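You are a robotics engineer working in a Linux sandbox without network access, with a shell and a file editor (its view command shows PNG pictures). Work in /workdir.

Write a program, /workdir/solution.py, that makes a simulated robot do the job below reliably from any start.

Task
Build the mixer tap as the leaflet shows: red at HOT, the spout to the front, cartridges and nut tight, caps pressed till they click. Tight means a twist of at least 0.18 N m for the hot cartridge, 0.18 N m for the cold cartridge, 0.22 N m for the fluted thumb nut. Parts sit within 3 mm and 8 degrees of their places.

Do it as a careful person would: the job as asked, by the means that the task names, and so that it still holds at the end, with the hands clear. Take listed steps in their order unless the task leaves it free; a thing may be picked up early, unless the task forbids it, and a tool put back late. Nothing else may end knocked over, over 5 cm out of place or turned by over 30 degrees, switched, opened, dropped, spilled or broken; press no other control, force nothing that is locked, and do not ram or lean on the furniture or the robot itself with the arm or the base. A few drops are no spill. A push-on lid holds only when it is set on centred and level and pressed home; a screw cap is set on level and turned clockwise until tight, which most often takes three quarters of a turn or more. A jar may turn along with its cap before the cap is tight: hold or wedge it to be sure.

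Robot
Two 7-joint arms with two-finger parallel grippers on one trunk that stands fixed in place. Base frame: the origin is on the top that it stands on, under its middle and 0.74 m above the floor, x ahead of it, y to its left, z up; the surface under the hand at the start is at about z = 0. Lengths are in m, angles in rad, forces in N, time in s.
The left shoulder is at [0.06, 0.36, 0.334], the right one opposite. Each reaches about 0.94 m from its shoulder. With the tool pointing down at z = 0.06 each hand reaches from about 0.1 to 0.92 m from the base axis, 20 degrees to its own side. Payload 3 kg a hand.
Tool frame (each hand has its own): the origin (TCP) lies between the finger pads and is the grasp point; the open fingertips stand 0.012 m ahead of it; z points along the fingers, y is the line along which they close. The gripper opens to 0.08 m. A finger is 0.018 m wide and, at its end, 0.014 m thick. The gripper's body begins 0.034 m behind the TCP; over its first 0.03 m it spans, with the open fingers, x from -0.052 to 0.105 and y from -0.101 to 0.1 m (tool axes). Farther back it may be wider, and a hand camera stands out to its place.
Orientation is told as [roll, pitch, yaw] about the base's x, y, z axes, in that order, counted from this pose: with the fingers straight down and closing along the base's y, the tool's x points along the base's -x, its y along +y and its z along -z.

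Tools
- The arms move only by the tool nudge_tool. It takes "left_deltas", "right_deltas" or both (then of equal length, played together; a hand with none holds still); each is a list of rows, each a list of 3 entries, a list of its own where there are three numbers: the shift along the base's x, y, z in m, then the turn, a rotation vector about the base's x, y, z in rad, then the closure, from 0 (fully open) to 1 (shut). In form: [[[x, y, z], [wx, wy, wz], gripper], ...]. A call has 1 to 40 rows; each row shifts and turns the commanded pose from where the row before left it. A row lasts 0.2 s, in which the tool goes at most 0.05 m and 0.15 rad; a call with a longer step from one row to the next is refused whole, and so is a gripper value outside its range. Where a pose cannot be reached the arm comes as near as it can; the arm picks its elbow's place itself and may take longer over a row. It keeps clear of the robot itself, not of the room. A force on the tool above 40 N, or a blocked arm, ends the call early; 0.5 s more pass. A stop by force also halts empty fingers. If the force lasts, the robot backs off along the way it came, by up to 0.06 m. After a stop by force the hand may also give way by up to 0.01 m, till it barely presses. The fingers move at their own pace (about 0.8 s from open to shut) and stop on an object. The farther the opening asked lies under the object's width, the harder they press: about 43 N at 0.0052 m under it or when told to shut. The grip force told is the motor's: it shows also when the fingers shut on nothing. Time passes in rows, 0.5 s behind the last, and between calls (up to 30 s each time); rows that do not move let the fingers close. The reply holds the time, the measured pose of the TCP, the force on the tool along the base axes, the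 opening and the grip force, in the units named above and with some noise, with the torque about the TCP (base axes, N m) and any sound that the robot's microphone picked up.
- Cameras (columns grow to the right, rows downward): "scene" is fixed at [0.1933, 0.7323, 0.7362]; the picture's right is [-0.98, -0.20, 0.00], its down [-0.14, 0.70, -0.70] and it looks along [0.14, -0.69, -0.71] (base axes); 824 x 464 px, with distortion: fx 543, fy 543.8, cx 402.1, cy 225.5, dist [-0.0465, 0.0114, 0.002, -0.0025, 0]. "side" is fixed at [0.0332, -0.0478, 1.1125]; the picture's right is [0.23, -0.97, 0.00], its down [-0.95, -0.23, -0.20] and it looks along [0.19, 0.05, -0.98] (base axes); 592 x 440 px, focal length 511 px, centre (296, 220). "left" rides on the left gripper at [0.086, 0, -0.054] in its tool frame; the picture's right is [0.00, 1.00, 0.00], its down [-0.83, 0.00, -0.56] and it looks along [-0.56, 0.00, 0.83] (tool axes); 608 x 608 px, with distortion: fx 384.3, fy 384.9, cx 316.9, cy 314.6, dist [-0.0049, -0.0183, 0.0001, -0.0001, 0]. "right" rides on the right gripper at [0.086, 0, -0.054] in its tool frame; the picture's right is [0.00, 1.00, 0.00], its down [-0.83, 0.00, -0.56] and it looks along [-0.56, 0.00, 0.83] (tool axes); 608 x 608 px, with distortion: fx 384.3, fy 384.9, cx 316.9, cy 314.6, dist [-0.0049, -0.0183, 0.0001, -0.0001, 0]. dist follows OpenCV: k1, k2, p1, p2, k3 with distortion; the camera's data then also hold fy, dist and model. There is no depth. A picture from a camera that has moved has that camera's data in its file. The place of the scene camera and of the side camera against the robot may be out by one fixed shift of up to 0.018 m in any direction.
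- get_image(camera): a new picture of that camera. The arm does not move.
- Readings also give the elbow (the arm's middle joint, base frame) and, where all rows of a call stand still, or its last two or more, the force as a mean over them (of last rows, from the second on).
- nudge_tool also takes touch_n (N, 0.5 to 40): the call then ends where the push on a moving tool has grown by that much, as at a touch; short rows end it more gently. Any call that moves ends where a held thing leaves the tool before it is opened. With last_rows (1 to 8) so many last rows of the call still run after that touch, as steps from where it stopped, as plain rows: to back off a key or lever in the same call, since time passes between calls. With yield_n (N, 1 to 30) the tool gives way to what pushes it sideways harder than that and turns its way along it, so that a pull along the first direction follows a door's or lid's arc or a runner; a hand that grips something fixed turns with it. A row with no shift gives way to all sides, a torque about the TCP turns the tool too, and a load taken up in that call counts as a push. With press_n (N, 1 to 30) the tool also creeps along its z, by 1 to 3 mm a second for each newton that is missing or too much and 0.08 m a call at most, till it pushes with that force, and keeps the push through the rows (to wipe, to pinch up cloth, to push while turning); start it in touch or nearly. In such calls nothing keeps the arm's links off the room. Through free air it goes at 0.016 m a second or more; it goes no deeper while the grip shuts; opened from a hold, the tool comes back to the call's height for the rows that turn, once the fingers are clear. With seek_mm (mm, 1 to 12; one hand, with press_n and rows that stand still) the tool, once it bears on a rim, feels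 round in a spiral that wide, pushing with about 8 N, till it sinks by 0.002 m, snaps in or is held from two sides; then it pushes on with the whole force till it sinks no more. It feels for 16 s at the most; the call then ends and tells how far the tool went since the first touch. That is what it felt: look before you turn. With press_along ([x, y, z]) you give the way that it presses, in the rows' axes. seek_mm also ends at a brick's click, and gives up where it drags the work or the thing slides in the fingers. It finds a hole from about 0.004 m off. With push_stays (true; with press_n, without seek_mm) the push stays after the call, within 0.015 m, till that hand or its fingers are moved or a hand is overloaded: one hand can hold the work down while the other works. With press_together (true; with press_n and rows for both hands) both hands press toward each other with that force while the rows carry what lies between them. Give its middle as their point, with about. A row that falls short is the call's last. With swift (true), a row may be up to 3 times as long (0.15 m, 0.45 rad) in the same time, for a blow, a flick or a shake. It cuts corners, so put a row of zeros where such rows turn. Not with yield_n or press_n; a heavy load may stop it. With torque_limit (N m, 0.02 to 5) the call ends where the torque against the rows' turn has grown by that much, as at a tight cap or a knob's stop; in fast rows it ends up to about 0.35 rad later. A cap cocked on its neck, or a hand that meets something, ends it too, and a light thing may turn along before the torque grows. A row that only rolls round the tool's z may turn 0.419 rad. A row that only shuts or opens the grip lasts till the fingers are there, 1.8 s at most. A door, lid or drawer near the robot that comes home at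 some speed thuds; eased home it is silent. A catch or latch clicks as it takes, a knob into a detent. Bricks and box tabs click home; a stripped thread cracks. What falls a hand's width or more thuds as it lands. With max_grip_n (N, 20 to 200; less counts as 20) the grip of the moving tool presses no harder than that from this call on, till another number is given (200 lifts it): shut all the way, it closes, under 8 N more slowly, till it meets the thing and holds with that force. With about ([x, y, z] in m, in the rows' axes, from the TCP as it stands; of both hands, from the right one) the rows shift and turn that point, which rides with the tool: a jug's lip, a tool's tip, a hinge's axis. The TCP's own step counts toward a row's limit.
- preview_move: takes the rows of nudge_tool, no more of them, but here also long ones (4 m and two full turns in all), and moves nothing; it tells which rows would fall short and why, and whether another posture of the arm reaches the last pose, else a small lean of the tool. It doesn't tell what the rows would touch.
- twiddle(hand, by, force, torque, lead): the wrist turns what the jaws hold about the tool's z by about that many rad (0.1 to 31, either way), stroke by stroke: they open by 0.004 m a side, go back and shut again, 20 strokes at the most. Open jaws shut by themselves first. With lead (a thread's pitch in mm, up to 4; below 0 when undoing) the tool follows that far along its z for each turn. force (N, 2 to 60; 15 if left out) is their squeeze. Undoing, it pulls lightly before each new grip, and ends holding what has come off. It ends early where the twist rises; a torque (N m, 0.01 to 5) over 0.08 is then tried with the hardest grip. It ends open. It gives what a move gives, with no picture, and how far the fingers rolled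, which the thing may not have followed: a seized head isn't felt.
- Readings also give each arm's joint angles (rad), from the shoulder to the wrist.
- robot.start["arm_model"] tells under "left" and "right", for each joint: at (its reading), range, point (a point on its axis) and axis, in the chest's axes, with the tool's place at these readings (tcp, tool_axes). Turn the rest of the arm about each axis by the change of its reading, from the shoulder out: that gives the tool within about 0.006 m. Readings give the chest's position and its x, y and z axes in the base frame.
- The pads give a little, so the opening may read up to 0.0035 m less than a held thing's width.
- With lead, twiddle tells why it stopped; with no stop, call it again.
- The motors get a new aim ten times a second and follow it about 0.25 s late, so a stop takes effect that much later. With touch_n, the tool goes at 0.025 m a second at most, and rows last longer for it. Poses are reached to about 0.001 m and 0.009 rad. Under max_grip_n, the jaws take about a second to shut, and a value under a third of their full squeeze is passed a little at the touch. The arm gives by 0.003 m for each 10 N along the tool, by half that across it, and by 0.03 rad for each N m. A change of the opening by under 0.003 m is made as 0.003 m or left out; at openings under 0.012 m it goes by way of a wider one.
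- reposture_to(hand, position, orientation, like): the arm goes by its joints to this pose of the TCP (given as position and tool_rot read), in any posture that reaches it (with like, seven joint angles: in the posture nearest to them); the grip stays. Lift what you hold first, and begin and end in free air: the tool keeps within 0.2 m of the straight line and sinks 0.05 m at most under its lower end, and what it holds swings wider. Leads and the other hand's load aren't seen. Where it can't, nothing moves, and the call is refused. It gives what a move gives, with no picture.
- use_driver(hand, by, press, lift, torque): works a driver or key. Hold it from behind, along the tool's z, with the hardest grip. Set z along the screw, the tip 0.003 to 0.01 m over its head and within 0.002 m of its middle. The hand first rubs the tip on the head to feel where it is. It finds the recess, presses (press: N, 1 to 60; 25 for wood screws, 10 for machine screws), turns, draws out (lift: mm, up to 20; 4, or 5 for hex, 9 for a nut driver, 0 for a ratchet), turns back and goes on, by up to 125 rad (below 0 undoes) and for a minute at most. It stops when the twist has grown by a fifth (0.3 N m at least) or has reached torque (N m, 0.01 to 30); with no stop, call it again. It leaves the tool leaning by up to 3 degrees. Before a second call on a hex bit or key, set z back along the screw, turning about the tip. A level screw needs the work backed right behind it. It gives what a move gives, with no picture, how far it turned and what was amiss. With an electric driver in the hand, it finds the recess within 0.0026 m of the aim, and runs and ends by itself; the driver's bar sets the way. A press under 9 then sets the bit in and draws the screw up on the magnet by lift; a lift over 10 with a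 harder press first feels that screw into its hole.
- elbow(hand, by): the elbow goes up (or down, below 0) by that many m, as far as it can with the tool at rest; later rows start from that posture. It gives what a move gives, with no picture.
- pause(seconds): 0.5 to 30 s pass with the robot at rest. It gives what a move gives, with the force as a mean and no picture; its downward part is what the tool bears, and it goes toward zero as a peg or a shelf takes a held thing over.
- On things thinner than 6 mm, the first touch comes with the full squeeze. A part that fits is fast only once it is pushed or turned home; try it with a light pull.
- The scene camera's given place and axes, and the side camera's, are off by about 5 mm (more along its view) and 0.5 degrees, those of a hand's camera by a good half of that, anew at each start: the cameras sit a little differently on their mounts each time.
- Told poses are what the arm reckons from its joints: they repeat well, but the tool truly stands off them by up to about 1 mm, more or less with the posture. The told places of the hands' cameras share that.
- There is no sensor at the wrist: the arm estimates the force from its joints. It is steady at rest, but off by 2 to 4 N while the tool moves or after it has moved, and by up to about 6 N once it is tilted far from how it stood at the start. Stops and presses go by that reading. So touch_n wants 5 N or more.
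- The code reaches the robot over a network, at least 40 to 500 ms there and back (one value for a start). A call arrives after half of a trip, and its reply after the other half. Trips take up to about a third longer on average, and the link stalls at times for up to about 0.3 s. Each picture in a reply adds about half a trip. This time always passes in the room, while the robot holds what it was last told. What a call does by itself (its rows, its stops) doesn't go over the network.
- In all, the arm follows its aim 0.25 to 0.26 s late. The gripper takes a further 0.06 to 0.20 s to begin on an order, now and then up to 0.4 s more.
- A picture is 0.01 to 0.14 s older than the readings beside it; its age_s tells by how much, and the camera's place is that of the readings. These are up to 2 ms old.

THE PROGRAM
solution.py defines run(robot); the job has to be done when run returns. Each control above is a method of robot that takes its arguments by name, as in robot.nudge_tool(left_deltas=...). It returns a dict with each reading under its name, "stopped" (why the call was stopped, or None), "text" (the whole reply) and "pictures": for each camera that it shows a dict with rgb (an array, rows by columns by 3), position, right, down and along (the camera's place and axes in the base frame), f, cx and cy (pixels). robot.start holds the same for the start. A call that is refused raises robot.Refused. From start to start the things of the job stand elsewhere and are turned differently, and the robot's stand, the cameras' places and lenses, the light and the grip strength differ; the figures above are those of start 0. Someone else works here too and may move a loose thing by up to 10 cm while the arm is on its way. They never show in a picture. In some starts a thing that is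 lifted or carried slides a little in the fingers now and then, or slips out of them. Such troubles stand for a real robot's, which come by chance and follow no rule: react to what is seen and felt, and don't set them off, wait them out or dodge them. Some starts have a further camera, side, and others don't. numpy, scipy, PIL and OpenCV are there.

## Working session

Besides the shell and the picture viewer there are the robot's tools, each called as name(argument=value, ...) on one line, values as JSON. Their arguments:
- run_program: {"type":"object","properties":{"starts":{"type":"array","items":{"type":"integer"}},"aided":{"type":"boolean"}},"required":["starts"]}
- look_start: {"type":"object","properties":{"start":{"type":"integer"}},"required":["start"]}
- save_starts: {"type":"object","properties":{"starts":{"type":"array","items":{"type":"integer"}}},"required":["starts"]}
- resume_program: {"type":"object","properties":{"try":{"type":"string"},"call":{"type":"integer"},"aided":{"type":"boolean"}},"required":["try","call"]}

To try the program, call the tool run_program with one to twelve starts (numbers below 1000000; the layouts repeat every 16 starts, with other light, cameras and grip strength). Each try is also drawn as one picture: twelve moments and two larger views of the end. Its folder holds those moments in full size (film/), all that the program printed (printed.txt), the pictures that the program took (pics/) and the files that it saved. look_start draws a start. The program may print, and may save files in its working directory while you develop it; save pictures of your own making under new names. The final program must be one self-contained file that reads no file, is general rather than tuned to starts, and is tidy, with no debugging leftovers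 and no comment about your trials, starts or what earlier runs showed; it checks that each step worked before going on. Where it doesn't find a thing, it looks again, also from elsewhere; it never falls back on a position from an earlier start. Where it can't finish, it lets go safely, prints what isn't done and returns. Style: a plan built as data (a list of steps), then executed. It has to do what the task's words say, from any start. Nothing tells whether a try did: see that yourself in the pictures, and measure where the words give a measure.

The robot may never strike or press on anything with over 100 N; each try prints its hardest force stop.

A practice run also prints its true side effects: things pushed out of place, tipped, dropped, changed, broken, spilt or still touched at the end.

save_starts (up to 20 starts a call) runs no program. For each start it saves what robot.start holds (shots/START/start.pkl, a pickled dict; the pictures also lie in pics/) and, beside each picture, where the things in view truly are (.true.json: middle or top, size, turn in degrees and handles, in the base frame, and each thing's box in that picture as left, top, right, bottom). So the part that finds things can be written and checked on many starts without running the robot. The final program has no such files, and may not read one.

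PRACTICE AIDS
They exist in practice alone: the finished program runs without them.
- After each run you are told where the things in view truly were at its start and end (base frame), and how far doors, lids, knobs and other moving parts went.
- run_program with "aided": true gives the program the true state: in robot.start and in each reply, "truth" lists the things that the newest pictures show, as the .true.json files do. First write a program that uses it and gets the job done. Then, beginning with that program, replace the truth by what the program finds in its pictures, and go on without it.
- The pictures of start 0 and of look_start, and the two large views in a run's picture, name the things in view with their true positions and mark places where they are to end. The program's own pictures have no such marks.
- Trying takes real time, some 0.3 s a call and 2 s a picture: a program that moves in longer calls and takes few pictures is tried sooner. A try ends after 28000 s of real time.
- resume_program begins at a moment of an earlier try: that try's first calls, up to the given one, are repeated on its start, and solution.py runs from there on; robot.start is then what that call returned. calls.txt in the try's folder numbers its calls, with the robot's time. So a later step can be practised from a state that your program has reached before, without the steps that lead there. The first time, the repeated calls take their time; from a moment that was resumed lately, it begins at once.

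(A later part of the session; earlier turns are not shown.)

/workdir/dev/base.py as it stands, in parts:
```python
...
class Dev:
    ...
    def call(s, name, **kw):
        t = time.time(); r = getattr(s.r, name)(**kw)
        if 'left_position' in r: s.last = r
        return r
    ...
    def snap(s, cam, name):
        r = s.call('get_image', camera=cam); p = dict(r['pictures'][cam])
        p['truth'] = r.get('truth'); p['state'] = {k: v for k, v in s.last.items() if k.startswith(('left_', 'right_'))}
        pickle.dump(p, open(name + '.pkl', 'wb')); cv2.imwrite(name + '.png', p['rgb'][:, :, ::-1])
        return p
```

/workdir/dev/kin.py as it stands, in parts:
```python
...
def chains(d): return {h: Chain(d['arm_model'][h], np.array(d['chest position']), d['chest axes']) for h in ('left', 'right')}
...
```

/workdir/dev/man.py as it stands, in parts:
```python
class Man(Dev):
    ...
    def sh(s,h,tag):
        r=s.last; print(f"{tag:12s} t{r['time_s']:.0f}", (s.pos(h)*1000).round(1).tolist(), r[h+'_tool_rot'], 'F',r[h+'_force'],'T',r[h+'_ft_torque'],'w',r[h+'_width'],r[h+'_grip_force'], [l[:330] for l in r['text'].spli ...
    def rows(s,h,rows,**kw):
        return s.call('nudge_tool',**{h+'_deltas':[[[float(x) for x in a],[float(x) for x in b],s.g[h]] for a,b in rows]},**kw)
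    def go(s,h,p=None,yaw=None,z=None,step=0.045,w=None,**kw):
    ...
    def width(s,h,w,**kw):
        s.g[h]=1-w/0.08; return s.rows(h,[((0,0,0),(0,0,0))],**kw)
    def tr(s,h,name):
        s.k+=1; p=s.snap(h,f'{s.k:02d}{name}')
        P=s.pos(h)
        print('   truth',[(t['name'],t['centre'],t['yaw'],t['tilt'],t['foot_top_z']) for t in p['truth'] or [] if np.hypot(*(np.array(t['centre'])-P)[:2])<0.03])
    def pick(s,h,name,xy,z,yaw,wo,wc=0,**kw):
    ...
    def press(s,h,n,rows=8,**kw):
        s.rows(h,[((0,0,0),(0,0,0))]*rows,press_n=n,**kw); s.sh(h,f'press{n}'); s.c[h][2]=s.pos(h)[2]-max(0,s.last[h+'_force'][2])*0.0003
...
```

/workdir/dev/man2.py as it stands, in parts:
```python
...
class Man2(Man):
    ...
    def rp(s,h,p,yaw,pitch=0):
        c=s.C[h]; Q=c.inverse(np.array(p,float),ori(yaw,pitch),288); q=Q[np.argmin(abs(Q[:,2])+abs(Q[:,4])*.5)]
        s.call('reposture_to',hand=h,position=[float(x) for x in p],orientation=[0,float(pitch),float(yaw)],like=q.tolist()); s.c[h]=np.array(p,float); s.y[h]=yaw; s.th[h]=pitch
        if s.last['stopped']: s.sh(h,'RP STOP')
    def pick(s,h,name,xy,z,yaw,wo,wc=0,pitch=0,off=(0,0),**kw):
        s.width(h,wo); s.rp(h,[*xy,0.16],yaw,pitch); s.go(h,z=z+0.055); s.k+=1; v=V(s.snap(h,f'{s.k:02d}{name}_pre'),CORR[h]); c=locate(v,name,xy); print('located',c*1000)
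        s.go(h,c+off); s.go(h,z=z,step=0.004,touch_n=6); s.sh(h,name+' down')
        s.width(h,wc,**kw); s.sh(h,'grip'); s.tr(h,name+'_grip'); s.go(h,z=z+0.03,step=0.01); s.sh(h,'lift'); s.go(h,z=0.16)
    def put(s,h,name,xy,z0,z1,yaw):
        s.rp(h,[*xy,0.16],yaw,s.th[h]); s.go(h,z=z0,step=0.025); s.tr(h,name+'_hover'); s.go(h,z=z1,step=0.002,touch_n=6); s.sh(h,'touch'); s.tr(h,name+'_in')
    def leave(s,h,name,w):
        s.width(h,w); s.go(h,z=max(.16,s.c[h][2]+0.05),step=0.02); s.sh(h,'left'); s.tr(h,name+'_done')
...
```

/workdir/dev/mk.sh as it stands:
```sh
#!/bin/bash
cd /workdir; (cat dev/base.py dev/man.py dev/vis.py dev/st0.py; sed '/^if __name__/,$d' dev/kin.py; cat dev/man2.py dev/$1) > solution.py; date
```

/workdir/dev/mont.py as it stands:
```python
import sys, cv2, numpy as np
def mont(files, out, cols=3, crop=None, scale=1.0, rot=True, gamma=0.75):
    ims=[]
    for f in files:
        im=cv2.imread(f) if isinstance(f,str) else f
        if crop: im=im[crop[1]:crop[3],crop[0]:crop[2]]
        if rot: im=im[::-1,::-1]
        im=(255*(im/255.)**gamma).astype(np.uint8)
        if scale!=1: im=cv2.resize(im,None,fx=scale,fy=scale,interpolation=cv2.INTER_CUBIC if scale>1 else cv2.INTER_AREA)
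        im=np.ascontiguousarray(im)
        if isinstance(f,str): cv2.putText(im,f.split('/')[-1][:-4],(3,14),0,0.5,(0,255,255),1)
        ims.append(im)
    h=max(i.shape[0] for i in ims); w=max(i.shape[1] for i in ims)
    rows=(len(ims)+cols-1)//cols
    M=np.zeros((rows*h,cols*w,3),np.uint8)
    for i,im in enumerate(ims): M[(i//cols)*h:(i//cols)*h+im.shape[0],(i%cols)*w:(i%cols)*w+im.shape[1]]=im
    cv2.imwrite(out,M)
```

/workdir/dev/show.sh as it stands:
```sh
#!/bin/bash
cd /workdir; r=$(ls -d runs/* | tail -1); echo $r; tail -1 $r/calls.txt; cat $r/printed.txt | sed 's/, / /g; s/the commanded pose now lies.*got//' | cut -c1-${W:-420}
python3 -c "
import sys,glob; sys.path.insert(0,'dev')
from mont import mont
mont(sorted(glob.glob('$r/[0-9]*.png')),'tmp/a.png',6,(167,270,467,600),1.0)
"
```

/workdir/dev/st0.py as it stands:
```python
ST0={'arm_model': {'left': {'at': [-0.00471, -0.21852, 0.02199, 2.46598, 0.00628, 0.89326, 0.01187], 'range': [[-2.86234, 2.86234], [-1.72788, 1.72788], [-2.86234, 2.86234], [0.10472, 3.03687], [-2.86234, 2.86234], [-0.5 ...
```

resume_program(try="006_start0", call=19, aided=true)

```text
start 0: the program crashed; ended at 36 s after 4 calls; force stops 0; side effects: none; picture: runs/010_start0/film.png
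truly, at the start (base frame, m): wide flange middle [0.416, 0.374, 0.005], turned -162.0 degrees; seal ring middle [0.239, 0.346, 0.027], turned -62.0 degrees; bell shroud middle [0.419, 0.202, 0.022], turned -146.0 degrees; spindle bush middle [0.091, 0.0, 0.006], turned 59.0 degrees; cross handle middle [0.122, 0.138, 0.007], turned 32.0 degrees; slip ring middle [0.289, 0.251, 0.027], turned -62.0 degrees; wide flange middle [0.325, -0.433, 0.005], turned 21.0 degrees; seal ring middle [0.17, -0.241, 0.027], turned -76.0 degrees; bell shroud middle [0.27, -0.125, 0.022], turned -177.0 degrees; spindle bush middle [0.291, -0.217, 0.006], turned -59.0 degrees; cross handle middle [0.456, 0.099, 0.007], turned -169.0 degrees; slip ring middle [0.196, -0.346, 0.027], turned -76.0 degrees; swivel spout middle [0.258, 0.068, 0.023], turned -168.0 degrees; hot cartridge middle [0.264, 0.299, 0.034], turned -62.0 degrees; index cap middle [0.46, 0.308, 0.006], turned -88.0 degrees; cold cartridge middle [0.183, -0.293, 0.034], turned -76.0 degrees
truly, at the end (base frame, m): wide flange middle [0.37, 0.048, 0.029], turned -162.0 degrees; seal ring middle [0.239, 0.346, 0.027], turned -62.0 degrees; bell shroud middle [0.419, 0.202, 0.022], turned -146.0 degrees; spindle bush middle [0.091, 0.0, 0.006], turned 59.0 degrees; cross handle middle [0.122, 0.138, 0.007], turned 32.0 degrees; slip ring middle [0.289, 0.251, 0.027], turned -62.0 degrees; wide flange middle [0.325, -0.433, 0.005], turned 21.0 degrees; seal ring middle [0.17, -0.241, 0.027], turned -76.0 degrees; bell shroud middle [0.27, -0.125, 0.022], turned -177.0 degrees; spindle bush middle [0.291, -0.217, 0.006], turned -59.0 degrees; cross handle middle [0.456, 0.099, 0.007], turned -169.0 degrees; slip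 ring middle [0.196, -0.346, 0.027], turned -76.0 degrees; swivel spout middle [0.258, 0.068, 0.023], turned -168.0 degrees; hot cartridge middle [0.264, 0.299, 0.034], turned -62.0 degrees; index cap middle [0.46, 0.308, 0.006], turned -88.0 degrees; cold cartridge middle [0.183, -0.293, 0.034], turned -76.0 degrees
Traceback (most recent call last):
  File "solution.py", line 204, in run
    d.pick(h,'seal',[0.239,0.346],0.035,3.05,0.045,0.0285)
    ~~~~~~^^^^^^^^^^^^^^^^^^^^^^^^^^^^^^^^^^^^^^^^^^^^^^^^
  File "solution.py", line 192, in pick
    s.width(h,wo); s.rp(h,[*xy,0.16],yaw,pitch); s.go(h,z=z+0.055); s.k+=1; v=V(s.snap(h,f'{s.k:02d}{name}_pre'),CORR[h]); c=locate(v,name,xy); print('located',c*1000)
                   ~~~~^^^^^^^^^^^^^^^^^^^^^^^^
  File "solution.py", line 189, in rp
    s.call('reposture_to',hand=h,position=[float(x) for x in p],orientation=[0,float(pitch),float(yaw)],like=q.tolist()); s.c[h]=np.array(p,float); s.y[h]=yaw; s.th[h]=pitch
    ~~~~~~^^^^^^^^^^^^^^^^^^^^^^^^^^^^^^^^^^^^^^^^^^^^^^^^^^^^^^^^^^^^^^^^^^^^^^^^^^^^^^^^^^^^^^^^^^^^^^^^^^^^^^^^^^^^^^
  File "solution.py", line 14, in call
    t = time.time(); r = getattr(s.r, name)(**kw)
                         ~~~~~~~~~~~~~~~~~~^^^^^^
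Refused: it found no way there; nothing moved
```

```bash
cd /workdir; cat > dev/e8.py <<'EOF'
def run(robot):
    d = Man2(robot,chains(ST0)); h='left'; H=np.array([0.36899,0.0474])
    d.rp('right',[0.4,-0.55,0.35],-0.5)
    d.rp(h,[0.36,0.25,0.18],-0.3,0.5)
    d.pick(h,'seal',[0.239,0.346],0.0365,-0.08,0.045,0.0285,pitch=0.55)
    d.put(h,'seal',H,0.072,0.052,-0.9); d.leave(h,'seal',0.04)
    d.pick(h,'cart',[0.264,0.299],0.041,-0.29,0.045,pitch=0.4)
    d.put(h,'cart',H,0.097,0.06,-0.9)
    d.leave(h,'cart',0.045)
EOF
bash dev/mk.sh e8.py
```

```text
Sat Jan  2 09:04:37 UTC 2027
```

resume_program(try="006_start0", call=19, aided=true)

```text
start 0: the program ran to its end; ended at 82 s after 38 calls; force stops 0; side effects: none; picture: runs/011_start0/film.png
truly, at the start (base frame, m): wide flange middle [0.416, 0.374, 0.005], turned -162.0 degrees; seal ring middle [0.239, 0.346, 0.027], turned -62.0 degrees; bell shroud middle [0.419, 0.202, 0.022], turned -146.0 degrees; spindle bush middle [0.091, 0.0, 0.006], turned 59.0 degrees; cross handle middle [0.122, 0.138, 0.007], turned 32.0 degrees; slip ring middle [0.289, 0.251, 0.027], turned -62.0 degrees; wide flange middle [0.325, -0.433, 0.005], turned 21.0 degrees; seal ring middle [0.17, -0.241, 0.027], turned -76.0 degrees; bell shroud middle [0.27, -0.125, 0.022], turned -177.0 degrees; spindle bush middle [0.291, -0.217, 0.006], turned -59.0 degrees; cross handle middle [0.456, 0.099, 0.007], turned -169.0 degrees; slip ring middle [0.196, -0.346, 0.027], turned -76.0 degrees; swivel spout middle [0.258, 0.068, 0.023], turned -168.0 degrees; hot cartridge middle [0.264, 0.299, 0.034], turned -62.0 degrees; index cap middle [0.46, 0.308, 0.006], turned -88.0 degrees; cold cartridge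 middle [0.183, -0.293, 0.034], turned -76.0 degrees
truly, at the end (base frame, m): wide flange middle [0.37, 0.048, 0.029], turned -162.0 degrees; seal ring middle [0.369, 0.048, 0.049], turned -109.0 degrees; bell shroud middle [0.419, 0.202, 0.022], turned -146.0 degrees; spindle bush middle [0.091, 0.0, 0.006], turned 59.0 degrees; cross handle middle [0.122, 0.138, 0.007], turned 32.0 degrees; slip ring middle [0.289, 0.251, 0.027], turned -62.0 degrees; wide flange middle [0.325, -0.433, 0.005], turned 21.0 degrees; seal ring middle [0.17, -0.241, 0.027], turned -76.0 degrees; bell shroud middle [0.27, -0.125, 0.022], turned -177.0 degrees; spindle bush middle [0.291, -0.217, 0.006], turned -59.0 degrees; cross handle middle [0.456, 0.099, 0.007], turned -169.0 degrees; slip ring middle [0.196, -0.346, 0.027], turned -76.0 degrees; swivel spout middle [0.258, 0.068, 0.023], turned -168.0 degrees; hot cartridge middle [0.343, 0.355, 0.013], turned -161.0 degrees; index cap middle [0.46, 0.308, 0.006], turned -88.0 degrees; cold cartridge middle [0.183, -0.293, 0.034], turned -76.0 degrees
located [239.2 345.9]
seal down    t40 [238.9, 345.6, 40.6] [-0.003, 0.548, -0.084] F [0.3, 0.7, 0.1] T [-0.22, 0.1, 0.02] w 0.0447 0.0 ["stopped in row 14 (left hand): the force on the tool changed by as much as was asked; the commanded pose now lies on the row's line, as far along as the tool got"]
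grip         t42 [238.9, 345.6, 40.6] [-0.003, 0.546, -0.084] F [0.3, 0.6, -0.1] T [-0.21, 0.11, 0.01] w 0.0294 5.3 
   truth [('seal ring', [0.239, 0.346, 0.027], -62.0, 1, [0.024, 0.03])]
lift         t44 [239.2, 346.4, 66.1] [-0.003, 0.546, -0.084] F [0.4, 0.3, -2.0] T [-0.1, 0.22, -0.12] w 0.0294 5.6 
   truth [('wide flange', [0.37, 0.048, 0.029], -162.0, 0, [0.024, 0.034]), ('seal ring', [0.369, 0.048, 0.058], -109.0, 1, [0.055, 0.061])]
touch        t53 [369.6, 46.6, 61.3] [0.0, 0.551, -0.901] F [0.4, 0.8, 0.5] T [-0.18, -0.06, 0.07] w 0.0294 7.4 ["stopped in row 8 (left hand): the force on the tool changed by as much as was asked; the commanded pose now lies on the row's line, as far along as the tool got"]
   truth [('wide flange', [0.37, 0.048, 0.029], -162.0, 0, [0.024, 0.034]), ('seal ring', [0.37, 0.048, 0.049], -109.0, 0, [0.046, 0.051])]
left         t56 [368.7, 46.8, 160.4] [0.0, 0.55, -0.901] F [1.3, 0.2, -1.4] T [-0.03, 0.05, -0.04] w 0.0405 0.0 
   truth [('wide flange', [0.37, 0.048, 0.029], -162.0, 0, [0.024, 0.034]), ('seal ring', [0.369, 0.048, 0.049], -109.0, 0, [0.046, 0.051])]
located [264.4 298.1]
cart down    t66 [264.8, 297.7, 41.4] [0.002, 0.4, -0.288] F [-0.1, 0.3, 0.0] T [-0.13, 0.16, 0.05] w 0.0444 0.1 
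grip         t68 [264.7, 297.8, 41.5] [0.002, 0.398, -0.29] F [-0.2, 0.7, 0.6] T [-0.11, 0.16, 0.04] w 0.0237 43.4 
   truth [('hot cartridge', [0.266, 0.297, 0.035], -75.0, 2, [0.006, 0.064])]
lift         t70 [264.4, 297.6, 71.1] [0.002, 0.4, -0.29] F [1.2, 0.0, -1.5] T [-0.23, 0.34, 0.18] w 0.0237 42.2 
RP STOP      t72 [264.2, 297.5, 160.7] [0.001, 0.4, -0.29] F [0.7, 0.2, -1.0] T [-0.19, 0.21, -0.04] w 0.0 32.7 ['stopped (left hand): the held thing left the tool; the commanded pose is now the measured one']
   truth []
touch        t78 [264.5, 297.2, 61.7] [0.002, 0.4, -0.288] F [0.8, 0.5, 1.2] T [-0.22, 0.05, 0.16] w 0.0 32.9 
   truth []
left         t81 [263.7, 297.8, 161.8] [0.002, 0.398, -0.29] F [0.2, 0.6, -1.5] T [-0.09, 0.2, -0.08] w 0.0453 0.1 
   truth []
```

```bash
cd /workdir; bash dev/show.sh > /dev/null; cat runs/011_start0/calls.txt | cut -c1-150
```

```text
1 3.0 s nudge_tool
2 4.3 s nudge_tool
3 7.4 s nudge_tool
4 8.7 s nudge_tool
5 8.9 s get_image
6 10.3 s nudge_tool
7 12.5 s nudge_tool
8 12.7 s get_image
9 14.2 s nudge_tool
10 15.4 s nudge_tool
11 15.7 s get_image
12 18.2 s nudge_tool
13 19.7 s nudge_tool
14 20.0 s get_image
15 24.6 s nudge_tool
16 24.8 s get_image
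17 26.0 s nudge_tool
18 27.3 s nudge_tool
19 27.5 s get_image
20 29.5 s reposture_to
21 31.5 s reposture_to
22 32.6 s nudge_tool
23 34.1 s reposture_to
24 35.5 s nudge_tool
25 35.7 s get_image
26 36.8 s nudge_tool
27 40.4 s nudge_tool
28 42.3 s nudge_tool
29 42.5 s get_image
30 43.9 s nudge_tool
31 45.2 s nudge_tool
32 48.2 s reposture_to
33 50.5 s nudge_tool
34 50.7 s get_image
35 53.1 s nudge_tool
36 53.3 s get_image
37 54.5 s nudge_tool
38 56.2 s nudge_tool
39 56.4 s get_image
40 57.6 s nudge_tool
41 59.9 s reposture_to
42 61.3 s nudge_tool
43 61.5 s get_image
44 62.6 s nudge_tool
45 66.1 s nudge_tool
46 68.1 s nudge_tool
47 68.3 s get_image
48 69.9 s nudge_tool
49 71.0 s nudge_tool
50 71.8 s reposture_to
51 73.0 s nudge_tool
52 73.2 s get_image
53 77.8 s nudge_tool
54 78.1 s get_image
55 79.6 s nudge_tool
56 81.3 s nudge_tool
57 81.5 s get_image
```

View /workdir/tmp/a.png

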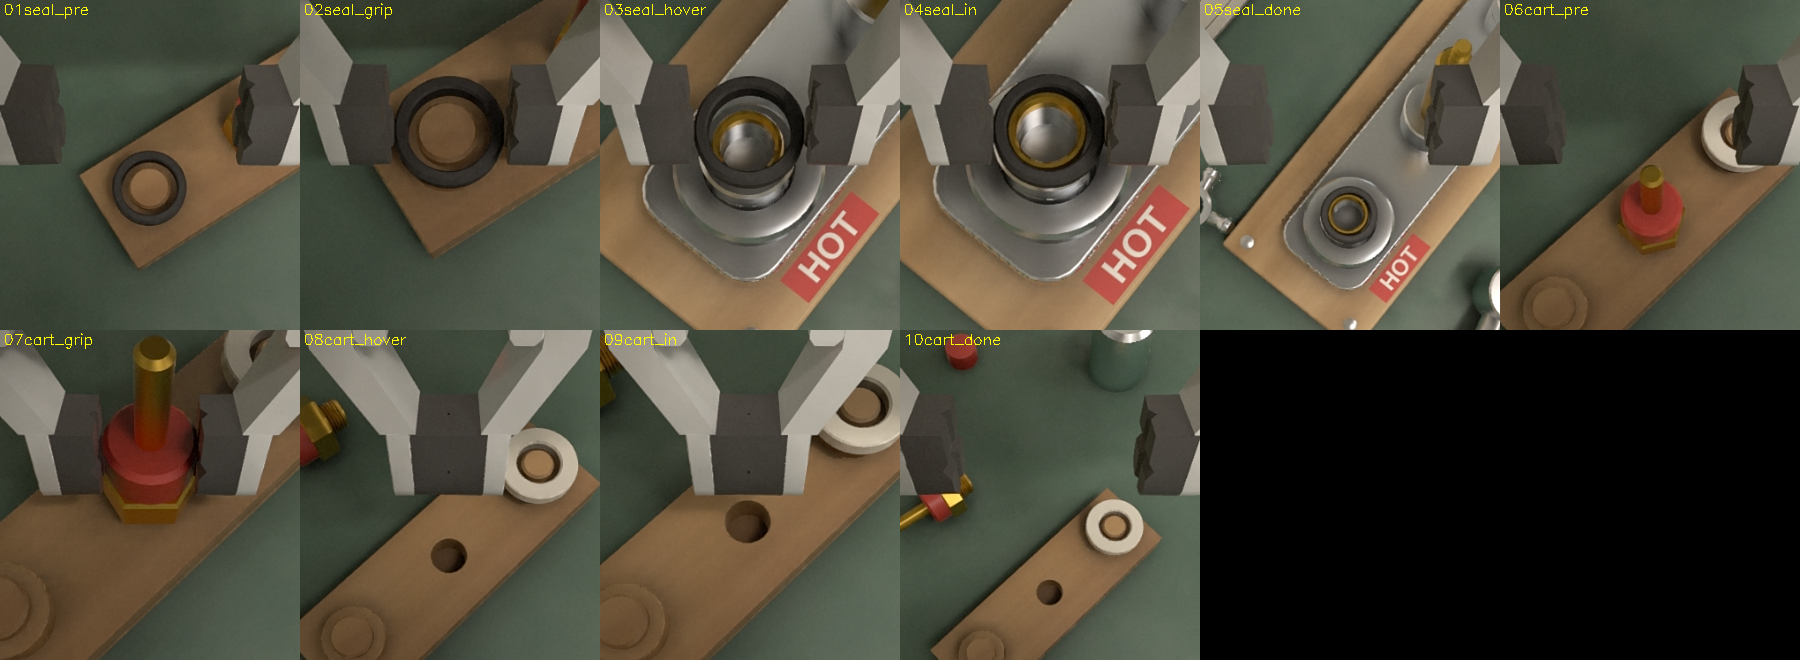

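```bash
cd /workdir; cat > dev/e8.py <<'EOF'
def run(robot):
    d = Man2(robot,chains(ST0)); h='left'; H=np.array([0.36899,0.0474])
    d.pick(h,'cart',[0.264,0.299],0.0355,-0.035,0.045,pitch=0.4); d.sh(h,'up'); d.tr(h,'held')
    d.put(h,'cart',H,0.088,0.06,-0.9)
    d.leave(h,'cart',0.045)
    d.rp(h,[*H,0.16],-0.9); d.go(h,z=0.11); d.tr(h,'cart_above')
EOF
bash dev/mk.sh e8.py
```

```text
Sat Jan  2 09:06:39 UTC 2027
```

resume_program(try="011_start0", call=39, aided=true)

```text
start 0: the program ran to its end; ended at 84 s after 22 calls; force stops 0; side effects: none; picture: runs/012_start0/film.png
truly, at the start (base frame, m): wide flange middle [0.416, 0.374, 0.005], turned -162.0 degrees; seal ring middle [0.239, 0.346, 0.027], turned -62.0 degrees; bell shroud middle [0.419, 0.202, 0.022], turned -146.0 degrees; spindle bush middle [0.091, 0.0, 0.006], turned 59.0 degrees; cross handle middle [0.122, 0.138, 0.007], turned 32.0 degrees; slip ring middle [0.289, 0.251, 0.027], turned -62.0 degrees; wide flange middle [0.325, -0.433, 0.005], turned 21.0 degrees; seal ring middle [0.17, -0.241, 0.027], turned -76.0 degrees; bell shroud middle [0.27, -0.125, 0.022], turned -177.0 degrees; spindle bush middle [0.291, -0.217, 0.006], turned -59.0 degrees; cross handle middle [0.456, 0.099, 0.007], turned -169.0 degrees; slip ring middle [0.196, -0.346, 0.027], turned -76.0 degrees; swivel spout middle [0.258, 0.068, 0.023], turned -168.0 degrees; hot cartridge middle [0.264, 0.299, 0.034], turned -62.0 degrees; index cap middle [0.46, 0.308, 0.006], turned -88.0 degrees; cold cartridge middle [0.183, -0.293, 0.034], turned -76.0 degrees
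truly, at the end (base frame, m): wide flange middle [0.37, 0.048, 0.029], turned -162.0 degrees; seal ring middle [0.37, 0.048, 0.049], turned -105.0 degrees; bell shroud middle [0.419, 0.202, 0.022], turned -146.0 degrees; spindle bush middle [0.091, 0.0, 0.006], turned 59.0 degrees; cross handle middle [0.122, 0.138, 0.007], turned 32.0 degrees; slip ring middle [0.289, 0.251, 0.027], turned -62.0 degrees; wide flange middle [0.325, -0.433, 0.005], turned 21.0 degrees; seal ring middle [0.17, -0.241, 0.027], turned -76.0 degrees; bell shroud middle [0.27, -0.125, 0.022], turned -177.0 degrees; spindle bush middle [0.291, -0.217, 0.006], turned -59.0 degrees; cross handle middle [0.456, 0.099, 0.007], turned -169.0 degrees; slip ring middle [0.196, -0.346, 0.027], turned -76.0 degrees; swivel spout middle [0.258, 0.068, 0.023], turned -168.0 degrees; hot cartridge middle [0.37, 0.048, 0.074], turned -112.0 degrees; index cap middle [0.46, 0.308, 0.006], turned -88.0 degrees; cold cartridge middle [0.183, -0.293, 0.034], turned -76.0 degrees
located [264.1 298.1]
cart down    t66 [264.4, 297.5, 36.2] [-0.002, 0.401, -0.037] F [0.6, 0.7, -0.4] T [-0.19, 0.27, 0.11] w 0.0453 0.1 
grip         t67 [264.4, 297.5, 36.2] [-0.002, 0.401, -0.035] F [0.7, 0.5, -0.3] T [-0.19, 0.28, 0.1] w 0.024 42.8 
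   truth [('hot cartridge', [0.264, 0.298, 0.034], -62.0, 0, [0.006, 0.063])]
lift         t69 [263.8, 297.6, 65.8] [-0.002, 0.401, -0.037] F [0.4, 0.8, -2.0] T [0.02, 0.26, 0.01] w 0.024 42.2 
up           t70 [264.2, 297.9, 160.2] [-0.004, 0.4, -0.037] F [1.0, -0.6, -2.1] T [0.03, 0.4, -0.04] w 0.024 42.9 
   truth [('hot cartridge', [0.264, 0.298, 0.158], -62.0, 0, [0.13, 0.186])]
   truth [('wide flange', [0.37, 0.048, 0.029], -162.0, 0, [0.024, 0.034]), ('seal ring', [0.37, 0.048, 0.049], -105.0, 0, [0.046, 0.051]), ('hot cartridge', [0.369, 0.048, 0.086], -112.0, 0, [0.057, 0.114])]
touch        t77 [369.7, 47.5, 76.0] [0.0, 0.4, -0.899] F [1.3, 1.2, 0.8] T [-0.23, 0.08, 0.16] w 0.024 42.7 ["stopped in row 8 (left hand): the force on the tool changed by as much as was asked; the commanded pose now lies on the row's line, as far along as the tool got"]
   truth [('wide flange', [0.37, 0.048, 0.029], -162.0, 0, [0.024, 0.034]), ('seal ring', [0.37, 0.048, 0.049], -105.0, 0, [0.046, 0.051]), ('hot cartridge', [0.37, 0.048, 0.074], -112.0, 0, [0.045, 0.102])]
left         t80 [369.3, 48.0, 160.4] [0.0, 0.398, -0.899] F [1.9, -0.4, -1.7] T [0.0, 0.18, 0.05] w 0.045 0.0 
   truth [('wide flange', [0.37, 0.048, 0.029], -162.0, 0, [0.024, 0.034]), ('seal ring', [0.37, 0.048, 0.049], -105.0, 0, [0.046, 0.051]), ('hot cartridge', [0.37, 0.048, 0.074], -112.0, 0, [0.045, 0.102])]
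   truth [('wide flange', [0.37, 0.048, 0.029], -162.0, 0, [0.024, 0.034]), ('seal ring', [0.37, 0.048, 0.049], -105.0, 0, [0.046, 0.051]), ('hot cartridge', [0.37, 0.048, 0.074], -112.0, 0, [0.045, 0.102])]
```

```bash
cd /workdir; tail -3 runs/012_start0/calls.txt; cat > dev/e8.py <<'EOF'
def run(robot):
    d = Man2(robot,chains(ST0)); h='left'; H=np.array([0.36899,0.0474])
    d.go(h,z=0.0725,step=0.004,touch_n=6); d.sh(h,'down')
    for i in range(6):
        r=d.call('twiddle',hand=h,by=3.14,force=20,torque=0.25,lead=1.5); d.sh(h,'twiddle'); d.tr(h,'cart_tw')
        if i==0: print(r['text'])
        if r['stopped']: break
EOF
bash dev/mk.sh e8.py
```

```text
59 82.6 s reposture_to
60 83.7 s nudge_tool
61 83.9 s get_image
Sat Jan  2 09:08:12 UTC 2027
```

resume_program(try="012_start0", call=61, aided=true)

```text
start 0: the program ran to its end; ended at 194 s after 13 calls; force stops 0; side effects: none; picture: runs/013_start0/film.png
truly, at the start (base frame, m): wide flange middle [0.416, 0.374, 0.005], turned -162.0 degrees; seal ring middle [0.239, 0.346, 0.027], turned -62.0 degrees; bell shroud middle [0.419, 0.202, 0.022], turned -146.0 degrees; spindle bush middle [0.091, 0.0, 0.006], turned 59.0 degrees; cross handle middle [0.122, 0.138, 0.007], turned 32.0 degrees; slip ring middle [0.289, 0.251, 0.027], turned -62.0 degrees; wide flange middle [0.325, -0.433, 0.005], turned 21.0 degrees; seal ring middle [0.17, -0.241, 0.027], turned -76.0 degrees; bell shroud middle [0.27, -0.125, 0.022], turned -177.0 degrees; spindle bush middle [0.291, -0.217, 0.006], turned -59.0 degrees; cross handle middle [0.456, 0.099, 0.007], turned -169.0 degrees; slip ring middle [0.196, -0.346, 0.027], turned -76.0 degrees; swivel spout middle [0.258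, 0.068, 0.023], turned -168.0 degrees; hot cartridge middle [0.264, 0.299, 0.034], turned -62.0 degrees; index cap middle [0.46, 0.308, 0.006], turned -88.0 degrees; cold cartridge middle [0.183, -0.293, 0.034], turned -76.0 degrees
truly, at the end (base frame, m): wide flange middle [0.37, 0.048, 0.029], turned -162.0 degrees; seal ring middle [0.37, 0.048, 0.049], turned -105.0 degrees; bell shroud middle [0.419, 0.202, 0.022], turned -146.0 degrees; spindle bush middle [0.091, 0.0, 0.006], turned 59.0 degrees; cross handle middle [0.122, 0.138, 0.007], turned 32.0 degrees; slip ring middle [0.289, 0.251, 0.027], turned -62.0 degrees; wide flange middle [0.325, -0.433, 0.005], turned 21.0 degrees; seal ring middle [0.17, -0.241, 0.027], turned -76.0 degrees; bell shroud middle [0.27, -0.125, 0.022], turned -177.0 degrees; spindle bush middle [0.291, -0.217, 0.006], turned -59.0 degrees; cross handle middle [0.456, 0.099, 0.007], turned -169.0 degrees; slip ring middle [0.196, -0.346, 0.027], turned -76.0 degrees; swivel spout middle [0.258, 0.068, 0.023], turned -168.0 degrees; hot cartridge middle [0.37, 0.048, 0.069], turned -108.0 degrees; index cap middle [0.46, 0.308, 0.006], turned -88.0 degrees; cold cartridge middle [0.183, -0.293, 0.034], turned -76.0 degrees
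9]
left_width: 0.0384
left_grip_force: 0.1
left_joint angles: [-0.222, 0.433, 0.878, 2.529, -0.826, 0.457, -2.663]
left_elbow: [0.25, 0.3378, 0.5991]
right_position: [0.4007, -0.5497, 0.3497]
right_tool_rot: [0.0, -0.002, -0.499]
right_force: [-1.5, 0.4, -0.2]
right_mean force: [-1.5, 0.39, -0.36]
right_ft_torque: [-0.07, -0.19, 0.18]
right_width: 0.0801
right_grip_force: 0.0
right_joint angles: [-0.525, -0.501, 0.016, 2.525, 0.009, 1.115, -0.016]
right_elbow: [-0.008, -0.3189, 0.6511]
chest position: [0.0001, -0.0001, 0.3339]
chest axes: [[1.0, 0.0, 0.0], [0.0, 1.0, 0.0], [0.0, 0.0, 1.0]]
fingers rolled: 3.142
strokes: 2
twiddle      t114 [370.4, 46.8, 72.0] [-0.005, 0.002, 2.239] F [0.8, 1.3, -0.3] T [-0.18, 0.27, 0.17] w 0.0387 0.1 ['fingers rolled: 3.142', 'strokes: 2']
   truth [('wide flange', [0.37, 0.048, 0.029], -162.0, 0, [0.024, 0.034]), ('seal ring', [0.37, 0.048, 0.049], -105.0, 0, [0.046, 0.051]), ('hot cartridge', [0.37, 0.048, 0.072], -112.0, 0, [0.044, 0.1])]
twiddle      t132 [370.1, 47.2, 71.2] [-0.002, 0.005, 2.238] F [0.0, 0.7, -0.3] T [-0.37, -0.08, 0.02] w 0.0384 0.0 ['fingers rolled: 3.142', 'strokes: 2']
   truth [('wide flange', [0.37, 0.048, 0.029], -162.0, 0, [0.024, 0.034]), ('seal ring', [0.37, 0.048, 0.049], -105.0, 0, [0.046, 0.051]), ('hot cartridge', [0.37, 0.048, 0.071], 68.0, 0, [0.043, 0.1])]
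twiddle      t150 [370.4, 47.1, 70.4] [-0.005, 0.011, 2.236] F [-0.5, -0.2, 0.5] T [-0.16, 0.1, 0.22] w 0.0384 0.0 ['fingers rolled: 3.142', 'strokes: 2']
   truth [('wide flange', [0.37, 0.048, 0.029], -162.0, 0, [0.024, 0.034]), ('seal ring', [0.37, 0.048, 0.049], -105.0, 0, [0.046, 0.051]), ('hot cartridge', [0.37, 0.048, 0.071], -111.0, 0, [0.042, 0.099])]
twiddle      t168 [369.7, 47.5, 69.6] [-0.003, 0.01, 2.232] F [1.4, 0.9, -0.7] T [-0.24, 0.33, -0.06] w 0.0384 0.1 ['fingers rolled: 3.142', 'strokes: 2']
   truth [('wide flange', [0.37, 0.048, 0.029], -162.0, 0, [0.024, 0.034]), ('seal ring', [0.37, 0.048, 0.049], -105.0, 0, [0.046, 0.051]), ('hot cartridge', [0.37, 0.048, 0.07], 68.0, 0, [0.042, 0.098])]
twiddle      t194 [369.8, 47.2, 69.4] [0.009, 0.01, -2.96] F [0.6, 0.5, -0.3] T [-0.14, 0.12, -0.01] w 0.0384 0.0 ['fingers rolled: 2.286', 'strokes: 3', 'stopped: the twist at the wrist rose to the torque asked for']
   truth [('wide flange', [0.37, 0.048, 0.029], -162.0, 0, [0.024, 0.034]), ('seal ring', [0.37, 0.048, 0.049], -105.0, 0, [0.046, 0.051]), ('hot cartridge', [0.37, 0.048, 0.069], -108.0, 0, [0.041, 0.098])]
```

```bash
cd /workdir; head -5 runs/013_start0/printed.txt | cut -c1-600; python3 -c "
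import sys,glob; sys.path.insert(0,'dev')
from mont import mont
mont(sorted(glob.glob('runs/012_start0/[0-9]*.png'))+sorted(glob.glob('runs/013_start0/[0-9]*.png')),'tmp/a.png',6,(167,270,467,600),1.0)
"; tail -14 runs/013_start0/calls.txt
```

```text
down         t87 [369.2, 47.0, 72.9] [-0.001, 0.003, -0.902] F [0.9, 1.2, 1.0] T [-0.32, 0.14, 0.12] w 0.045 0.1 
twiddle      t96 [370.1, 47.3, 72.3] [-0.003, 0.002, 2.241] F [-0.5, 0.7, 0.5] T [-0.17, -0.09, 0.09] w 0.0384 0.1 ['fingers rolled: 3.142', 'strokes: 2']
   truth [('wide flange', [0.37, 0.048, 0.029], -162.0, 0, [0.024, 0.034]), ('seal ring', [0.37, 0.048, 0.049], -105.0, 0, [0.046, 0.051]), ('hot cartridge', [0.37, 0.048, 0.073], 69.0, 0, [0.045, 0.101])]
time_s: 96.1
left_position: [0.3701, 0.0473, 0.0723]
61 83.9 s get_image
62 86.7 s nudge_tool
63 96.1 s twiddle
64 96.3 s get_image
65 114.5 s twiddle
66 114.7 s get_image
67 132.0 s twiddle
68 132.2 s get_image
69 149.8 s twiddle
70 150.0 s get_image
71 168.1 s twiddle
72 168.3 s get_image
73 193.9 s twiddle
74 194.1 s get_image
```

View /workdir/tmp/a.png

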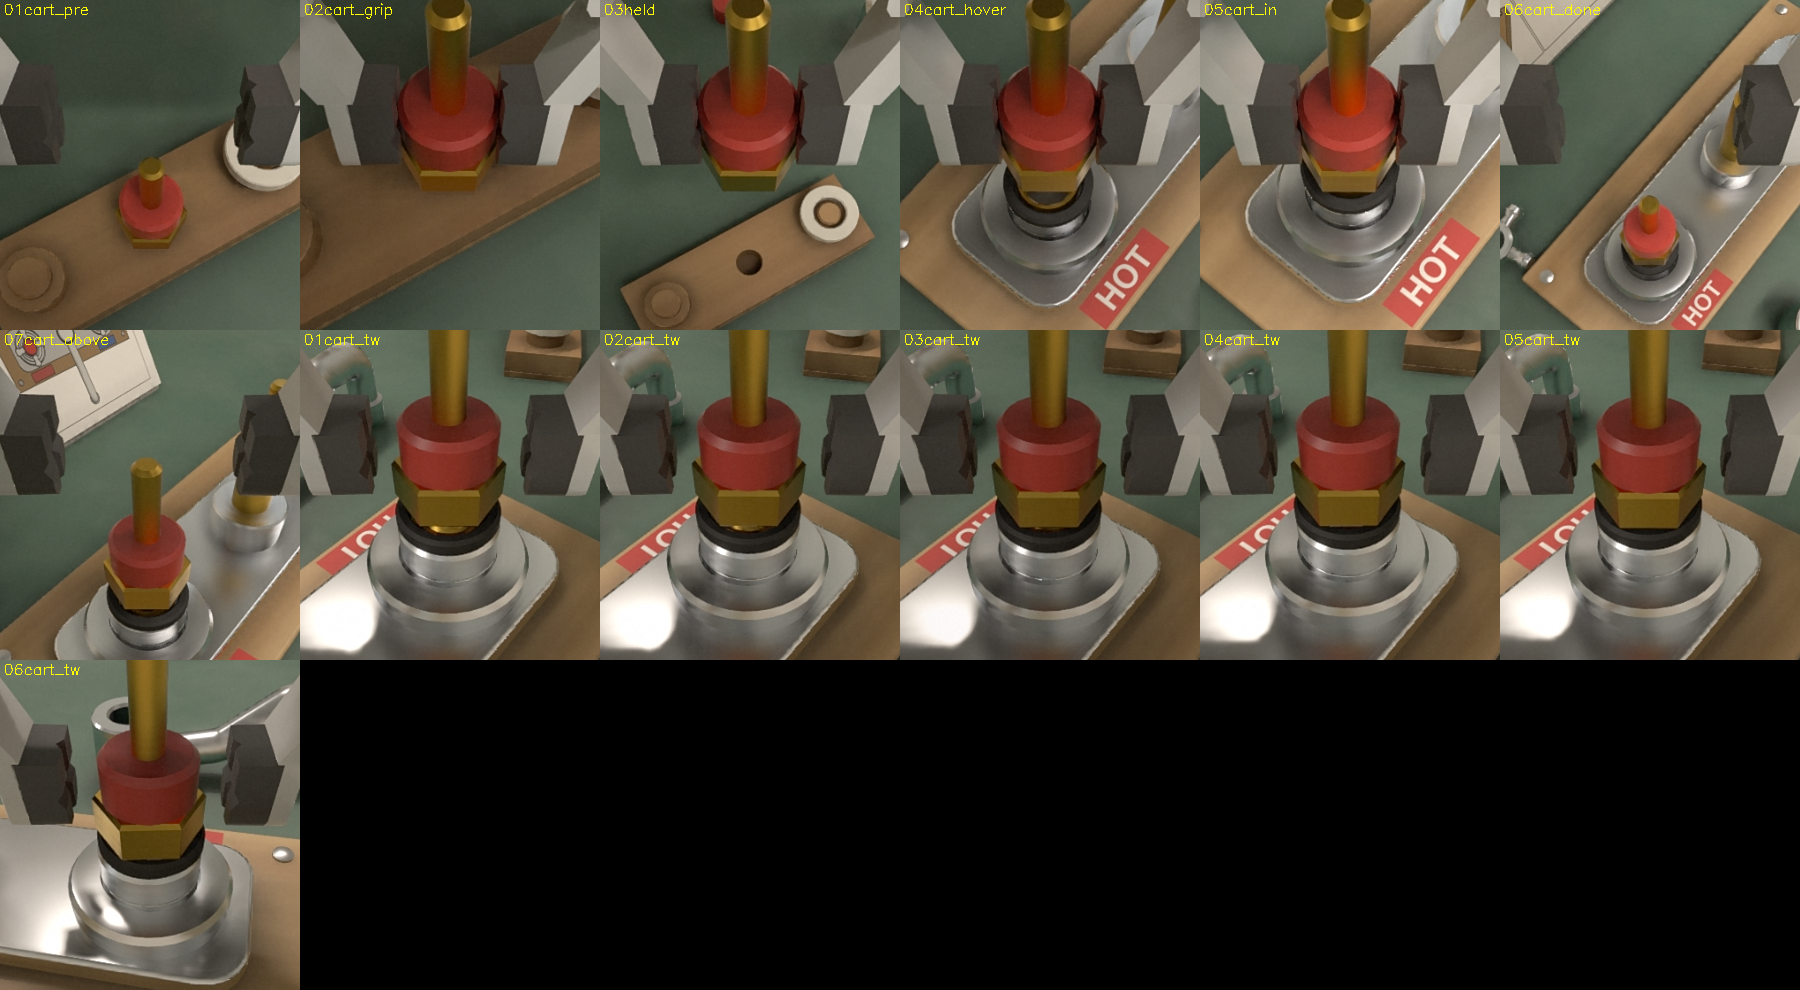

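```bash
cd /workdir; cat > dev/e8.py <<'EOF'
def run(robot):
    d = Man2(robot,chains(ST0)); h='left'; H=np.array([0.36899,0.0474])
    def yaw(): 
        p=d.snap(h,'x'); return [(t['yaw'],t['foot_top_z']) for t in p['truth'] if 'cartr' in t['name']]
    d.go(h,H,yaw=-2.93); d.width(h,0); d.sh(h,'grip'); print(yaw())
    for i in range(14):
        d.rows(h,[((0,0,0),(0,0,-0.05))]+[((0,0,0),(0,0,0))]*2); r=d.last; print(i,r[h+'_tool_rot'][2],r[h+'_ft_torque'],r[h+'_width'],yaw(),[l for l in r['text'].split('\n') if 'sound' in l or 'stop' in l])
EOF
bash dev/mk.sh e8.py
```

```text
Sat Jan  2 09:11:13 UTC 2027
```

resume_program(try="013_start0", call=74, aided=true)

```text
start 0: the program ran to its end; ended at 220 s after 31 calls; force stops 0; side effects: mx valve0 is still touched; picture: runs/014_start0/film.png
truly, at the start (base frame, m): wide flange middle [0.416, 0.374, 0.005], turned -162.0 degrees; seal ring middle [0.239, 0.346, 0.027], turned -62.0 degrees; bell shroud middle [0.419, 0.202, 0.022], turned -146.0 degrees; spindle bush middle [0.091, 0.0, 0.006], turned 59.0 degrees; cross handle middle [0.122, 0.138, 0.007], turned 32.0 degrees; slip ring middle [0.289, 0.251, 0.027], turned -62.0 degrees; wide flange middle [0.325, -0.433, 0.005], turned 21.0 degrees; seal ring middle [0.17, -0.241, 0.027], turned -76.0 degrees; bell shroud middle [0.27, -0.125, 0.022], turned -177.0 degrees; spindle bush middle [0.291, -0.217, 0.006], turned -59.0 degrees; cross handle middle [0.456, 0.099, 0.007], turned -169.0 degrees; slip ring middle [0.196, -0.346, 0.027], turned -76.0 degrees; swivel spout middle [0.258, 0.068, 0.023], turned -168.0 degrees; hot cartridge middle [0.264, 0.299, 0.034], turned -62.0 degrees; index cap middle [0.46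, 0.308, 0.006], turned -88.0 degrees; cold cartridge middle [0.183, -0.293, 0.034], turned -76.0 degrees
truly, at the end (base frame, m): wide flange middle [0.37, 0.048, 0.029], turned -162.0 degrees; seal ring middle [0.37, 0.048, 0.049], turned -108.0 degrees; bell shroud middle [0.419, 0.202, 0.022], turned -146.0 degrees; spindle bush middle [0.091, 0.0, 0.006], turned 59.0 degrees; cross handle middle [0.122, 0.138, 0.007], turned 32.0 degrees; slip ring middle [0.289, 0.251, 0.027], turned -62.0 degrees; wide flange middle [0.325, -0.433, 0.005], turned 21.0 degrees; seal ring middle [0.17, -0.241, 0.027], turned -76.0 degrees; bell shroud middle [0.27, -0.125, 0.022], turned -177.0 degrees; spindle bush middle [0.291, -0.217, 0.006], turned -59.0 degrees; cross handle middle [0.456, 0.099, 0.007], turned -169.0 degrees; slip ring middle [0.196, -0.346, 0.027], turned -76.0 degrees; swivel spout middle [0.258, 0.068, 0.023], turned -168.0 degrees; hot cartridge middle [0.37, 0.048, 0.069], turned -118.0 degrees; index cap middle [0.46, 0.308, 0.006], turned -88.0 degrees; cold cartridge middle [0.183, -0.293, 0.034], turned -76.0 degrees
grip         t197 [369.2, 47.4, 69.2] [0.009, 0.011, -2.934] F [-0.5, -0.8, 0.3] T [-0.21, -0.09, 0.14] w 0.024 43.2 
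[(-108.0, [0.041, 0.098]), (-76.0, [0.006, 0.063])]
0 -2.964 [-0.22, 0.04, 0.71] 0.024 [(-109.0, [0.041, 0.098]), (-76.0, [0.006, 0.063])] []
1 -3.009 [-0.51, 0.12, 0.63] 0.024 [(-111.0, [0.041, 0.098]), (-76.0, [0.006, 0.063])] []
2 -3.056 [-0.04, -0.01, 0.77] 0.0243 [(-113.0, [0.041, 0.098]), (-76.0, [0.006, 0.063])] []
3 -3.108 [-0.52, 0.09, 0.66] 0.0246 [(-114.0, [0.041, 0.098]), (-76.0, [0.006, 0.063])] []
4 3.126 [0.07, 0.01, 0.84] 0.0249 [(-115.0, [0.041, 0.098]), (-76.0, [0.006, 0.063])] []
5 3.077 [-0.16, 0.09, 0.58] 0.0252 [(-115.0, [0.041, 0.098]), (-76.0, [0.006, 0.063])] []
6 3.025 [-0.32, 0.21, 0.62] 0.0258 [(-116.0, [0.041, 0.098]), (-76.0, [0.006, 0.063])] []
7 2.971 [-0.39, 0.24, 0.41] 0.0261 [(-116.0, [0.041, 0.098]), (-76.0, [0.006, 0.063])] []
8 2.92 [-0.3, 0.32, 0.31] 0.0267 [(-117.0, [0.041, 0.098]), (-76.0, [0.006, 0.063])] []
9 2.867 [-0.04, 0.2, 0.59] 0.027 [(-117.0, [0.041, 0.098]), (-76.0, [0.006, 0.063])] []
10 2.82 [-0.15, 0.01, 0.53] 0.0273 [(-117.0, [0.041, 0.098]), (-76.0, [0.006, 0.063])] []
11 2.768 [-0.18, 0.15, 0.52] 0.0273 [(-118.0, [0.041, 0.098]), (-76.0, [0.006, 0.063])] []
12 2.714 [-0.13, 0.18, 0.29] 0.0276 [(-118.0, [0.041, 0.098]), (-76.0, [0.006, 0.063])] []
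13 2.661 [-0.12, 0.27, 0.2] 0.0276 [(-118.0, [0.041, 0.098]), (-76.0, [0.006, 0.063])] []
```

```bash
cd /workdir; cat > dev/e8.py <<'EOF'
def run(robot):
    d = Man2(robot,chains(ST0)); h='left'; H=np.array([0.36899,0.0474])
    d.go(h,z=0.16)
    d.pick(h,'bell',[0.419,0.202],0.042,-0.3,0.06)
    d.put(h,'bell',H,0.13,0.07,-0.9); d.leave(h,'bell',0.055)
    d.pick(h,'bush',[0.291,-0.217],0.0138,-0.9,0.035)
    d.put(h,'bush',H,0.12,0.085,-0.9); d.leave(h,'bush',0.025)
    d.pick(h,'handle',[0.456,0.099],0.0138,np.radians(11-45),0.042)
    d.put(h,'handle',H,0.12,0.085,-np.pi/4); d.leave(h,'handle',0.04)
    d.pick(h,'cap',[0.46,0.308],0.0138,-0.3,0.04)
    d.put(h,'cap',H,0.12,0.095,-np.pi/4)
    for f in (8,14,20,28):
        d.press(h,f,5); d.tr(h,'cap_p')
    d.leave(h,'cap',0.04)
EOF
sed -i "s/if np.hypot(\*(np.array(t\['centre'\])-P)\[:2\])<0.03\])/if np.hypot(*(np.array(t['centre'])-P)[:2])<0.03 and name[:3] in t['name'].replace('spindle','').replace('swivel','')])/" dev/man.py
bash dev/mk.sh e8.py
```

```text
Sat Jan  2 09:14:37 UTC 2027
```

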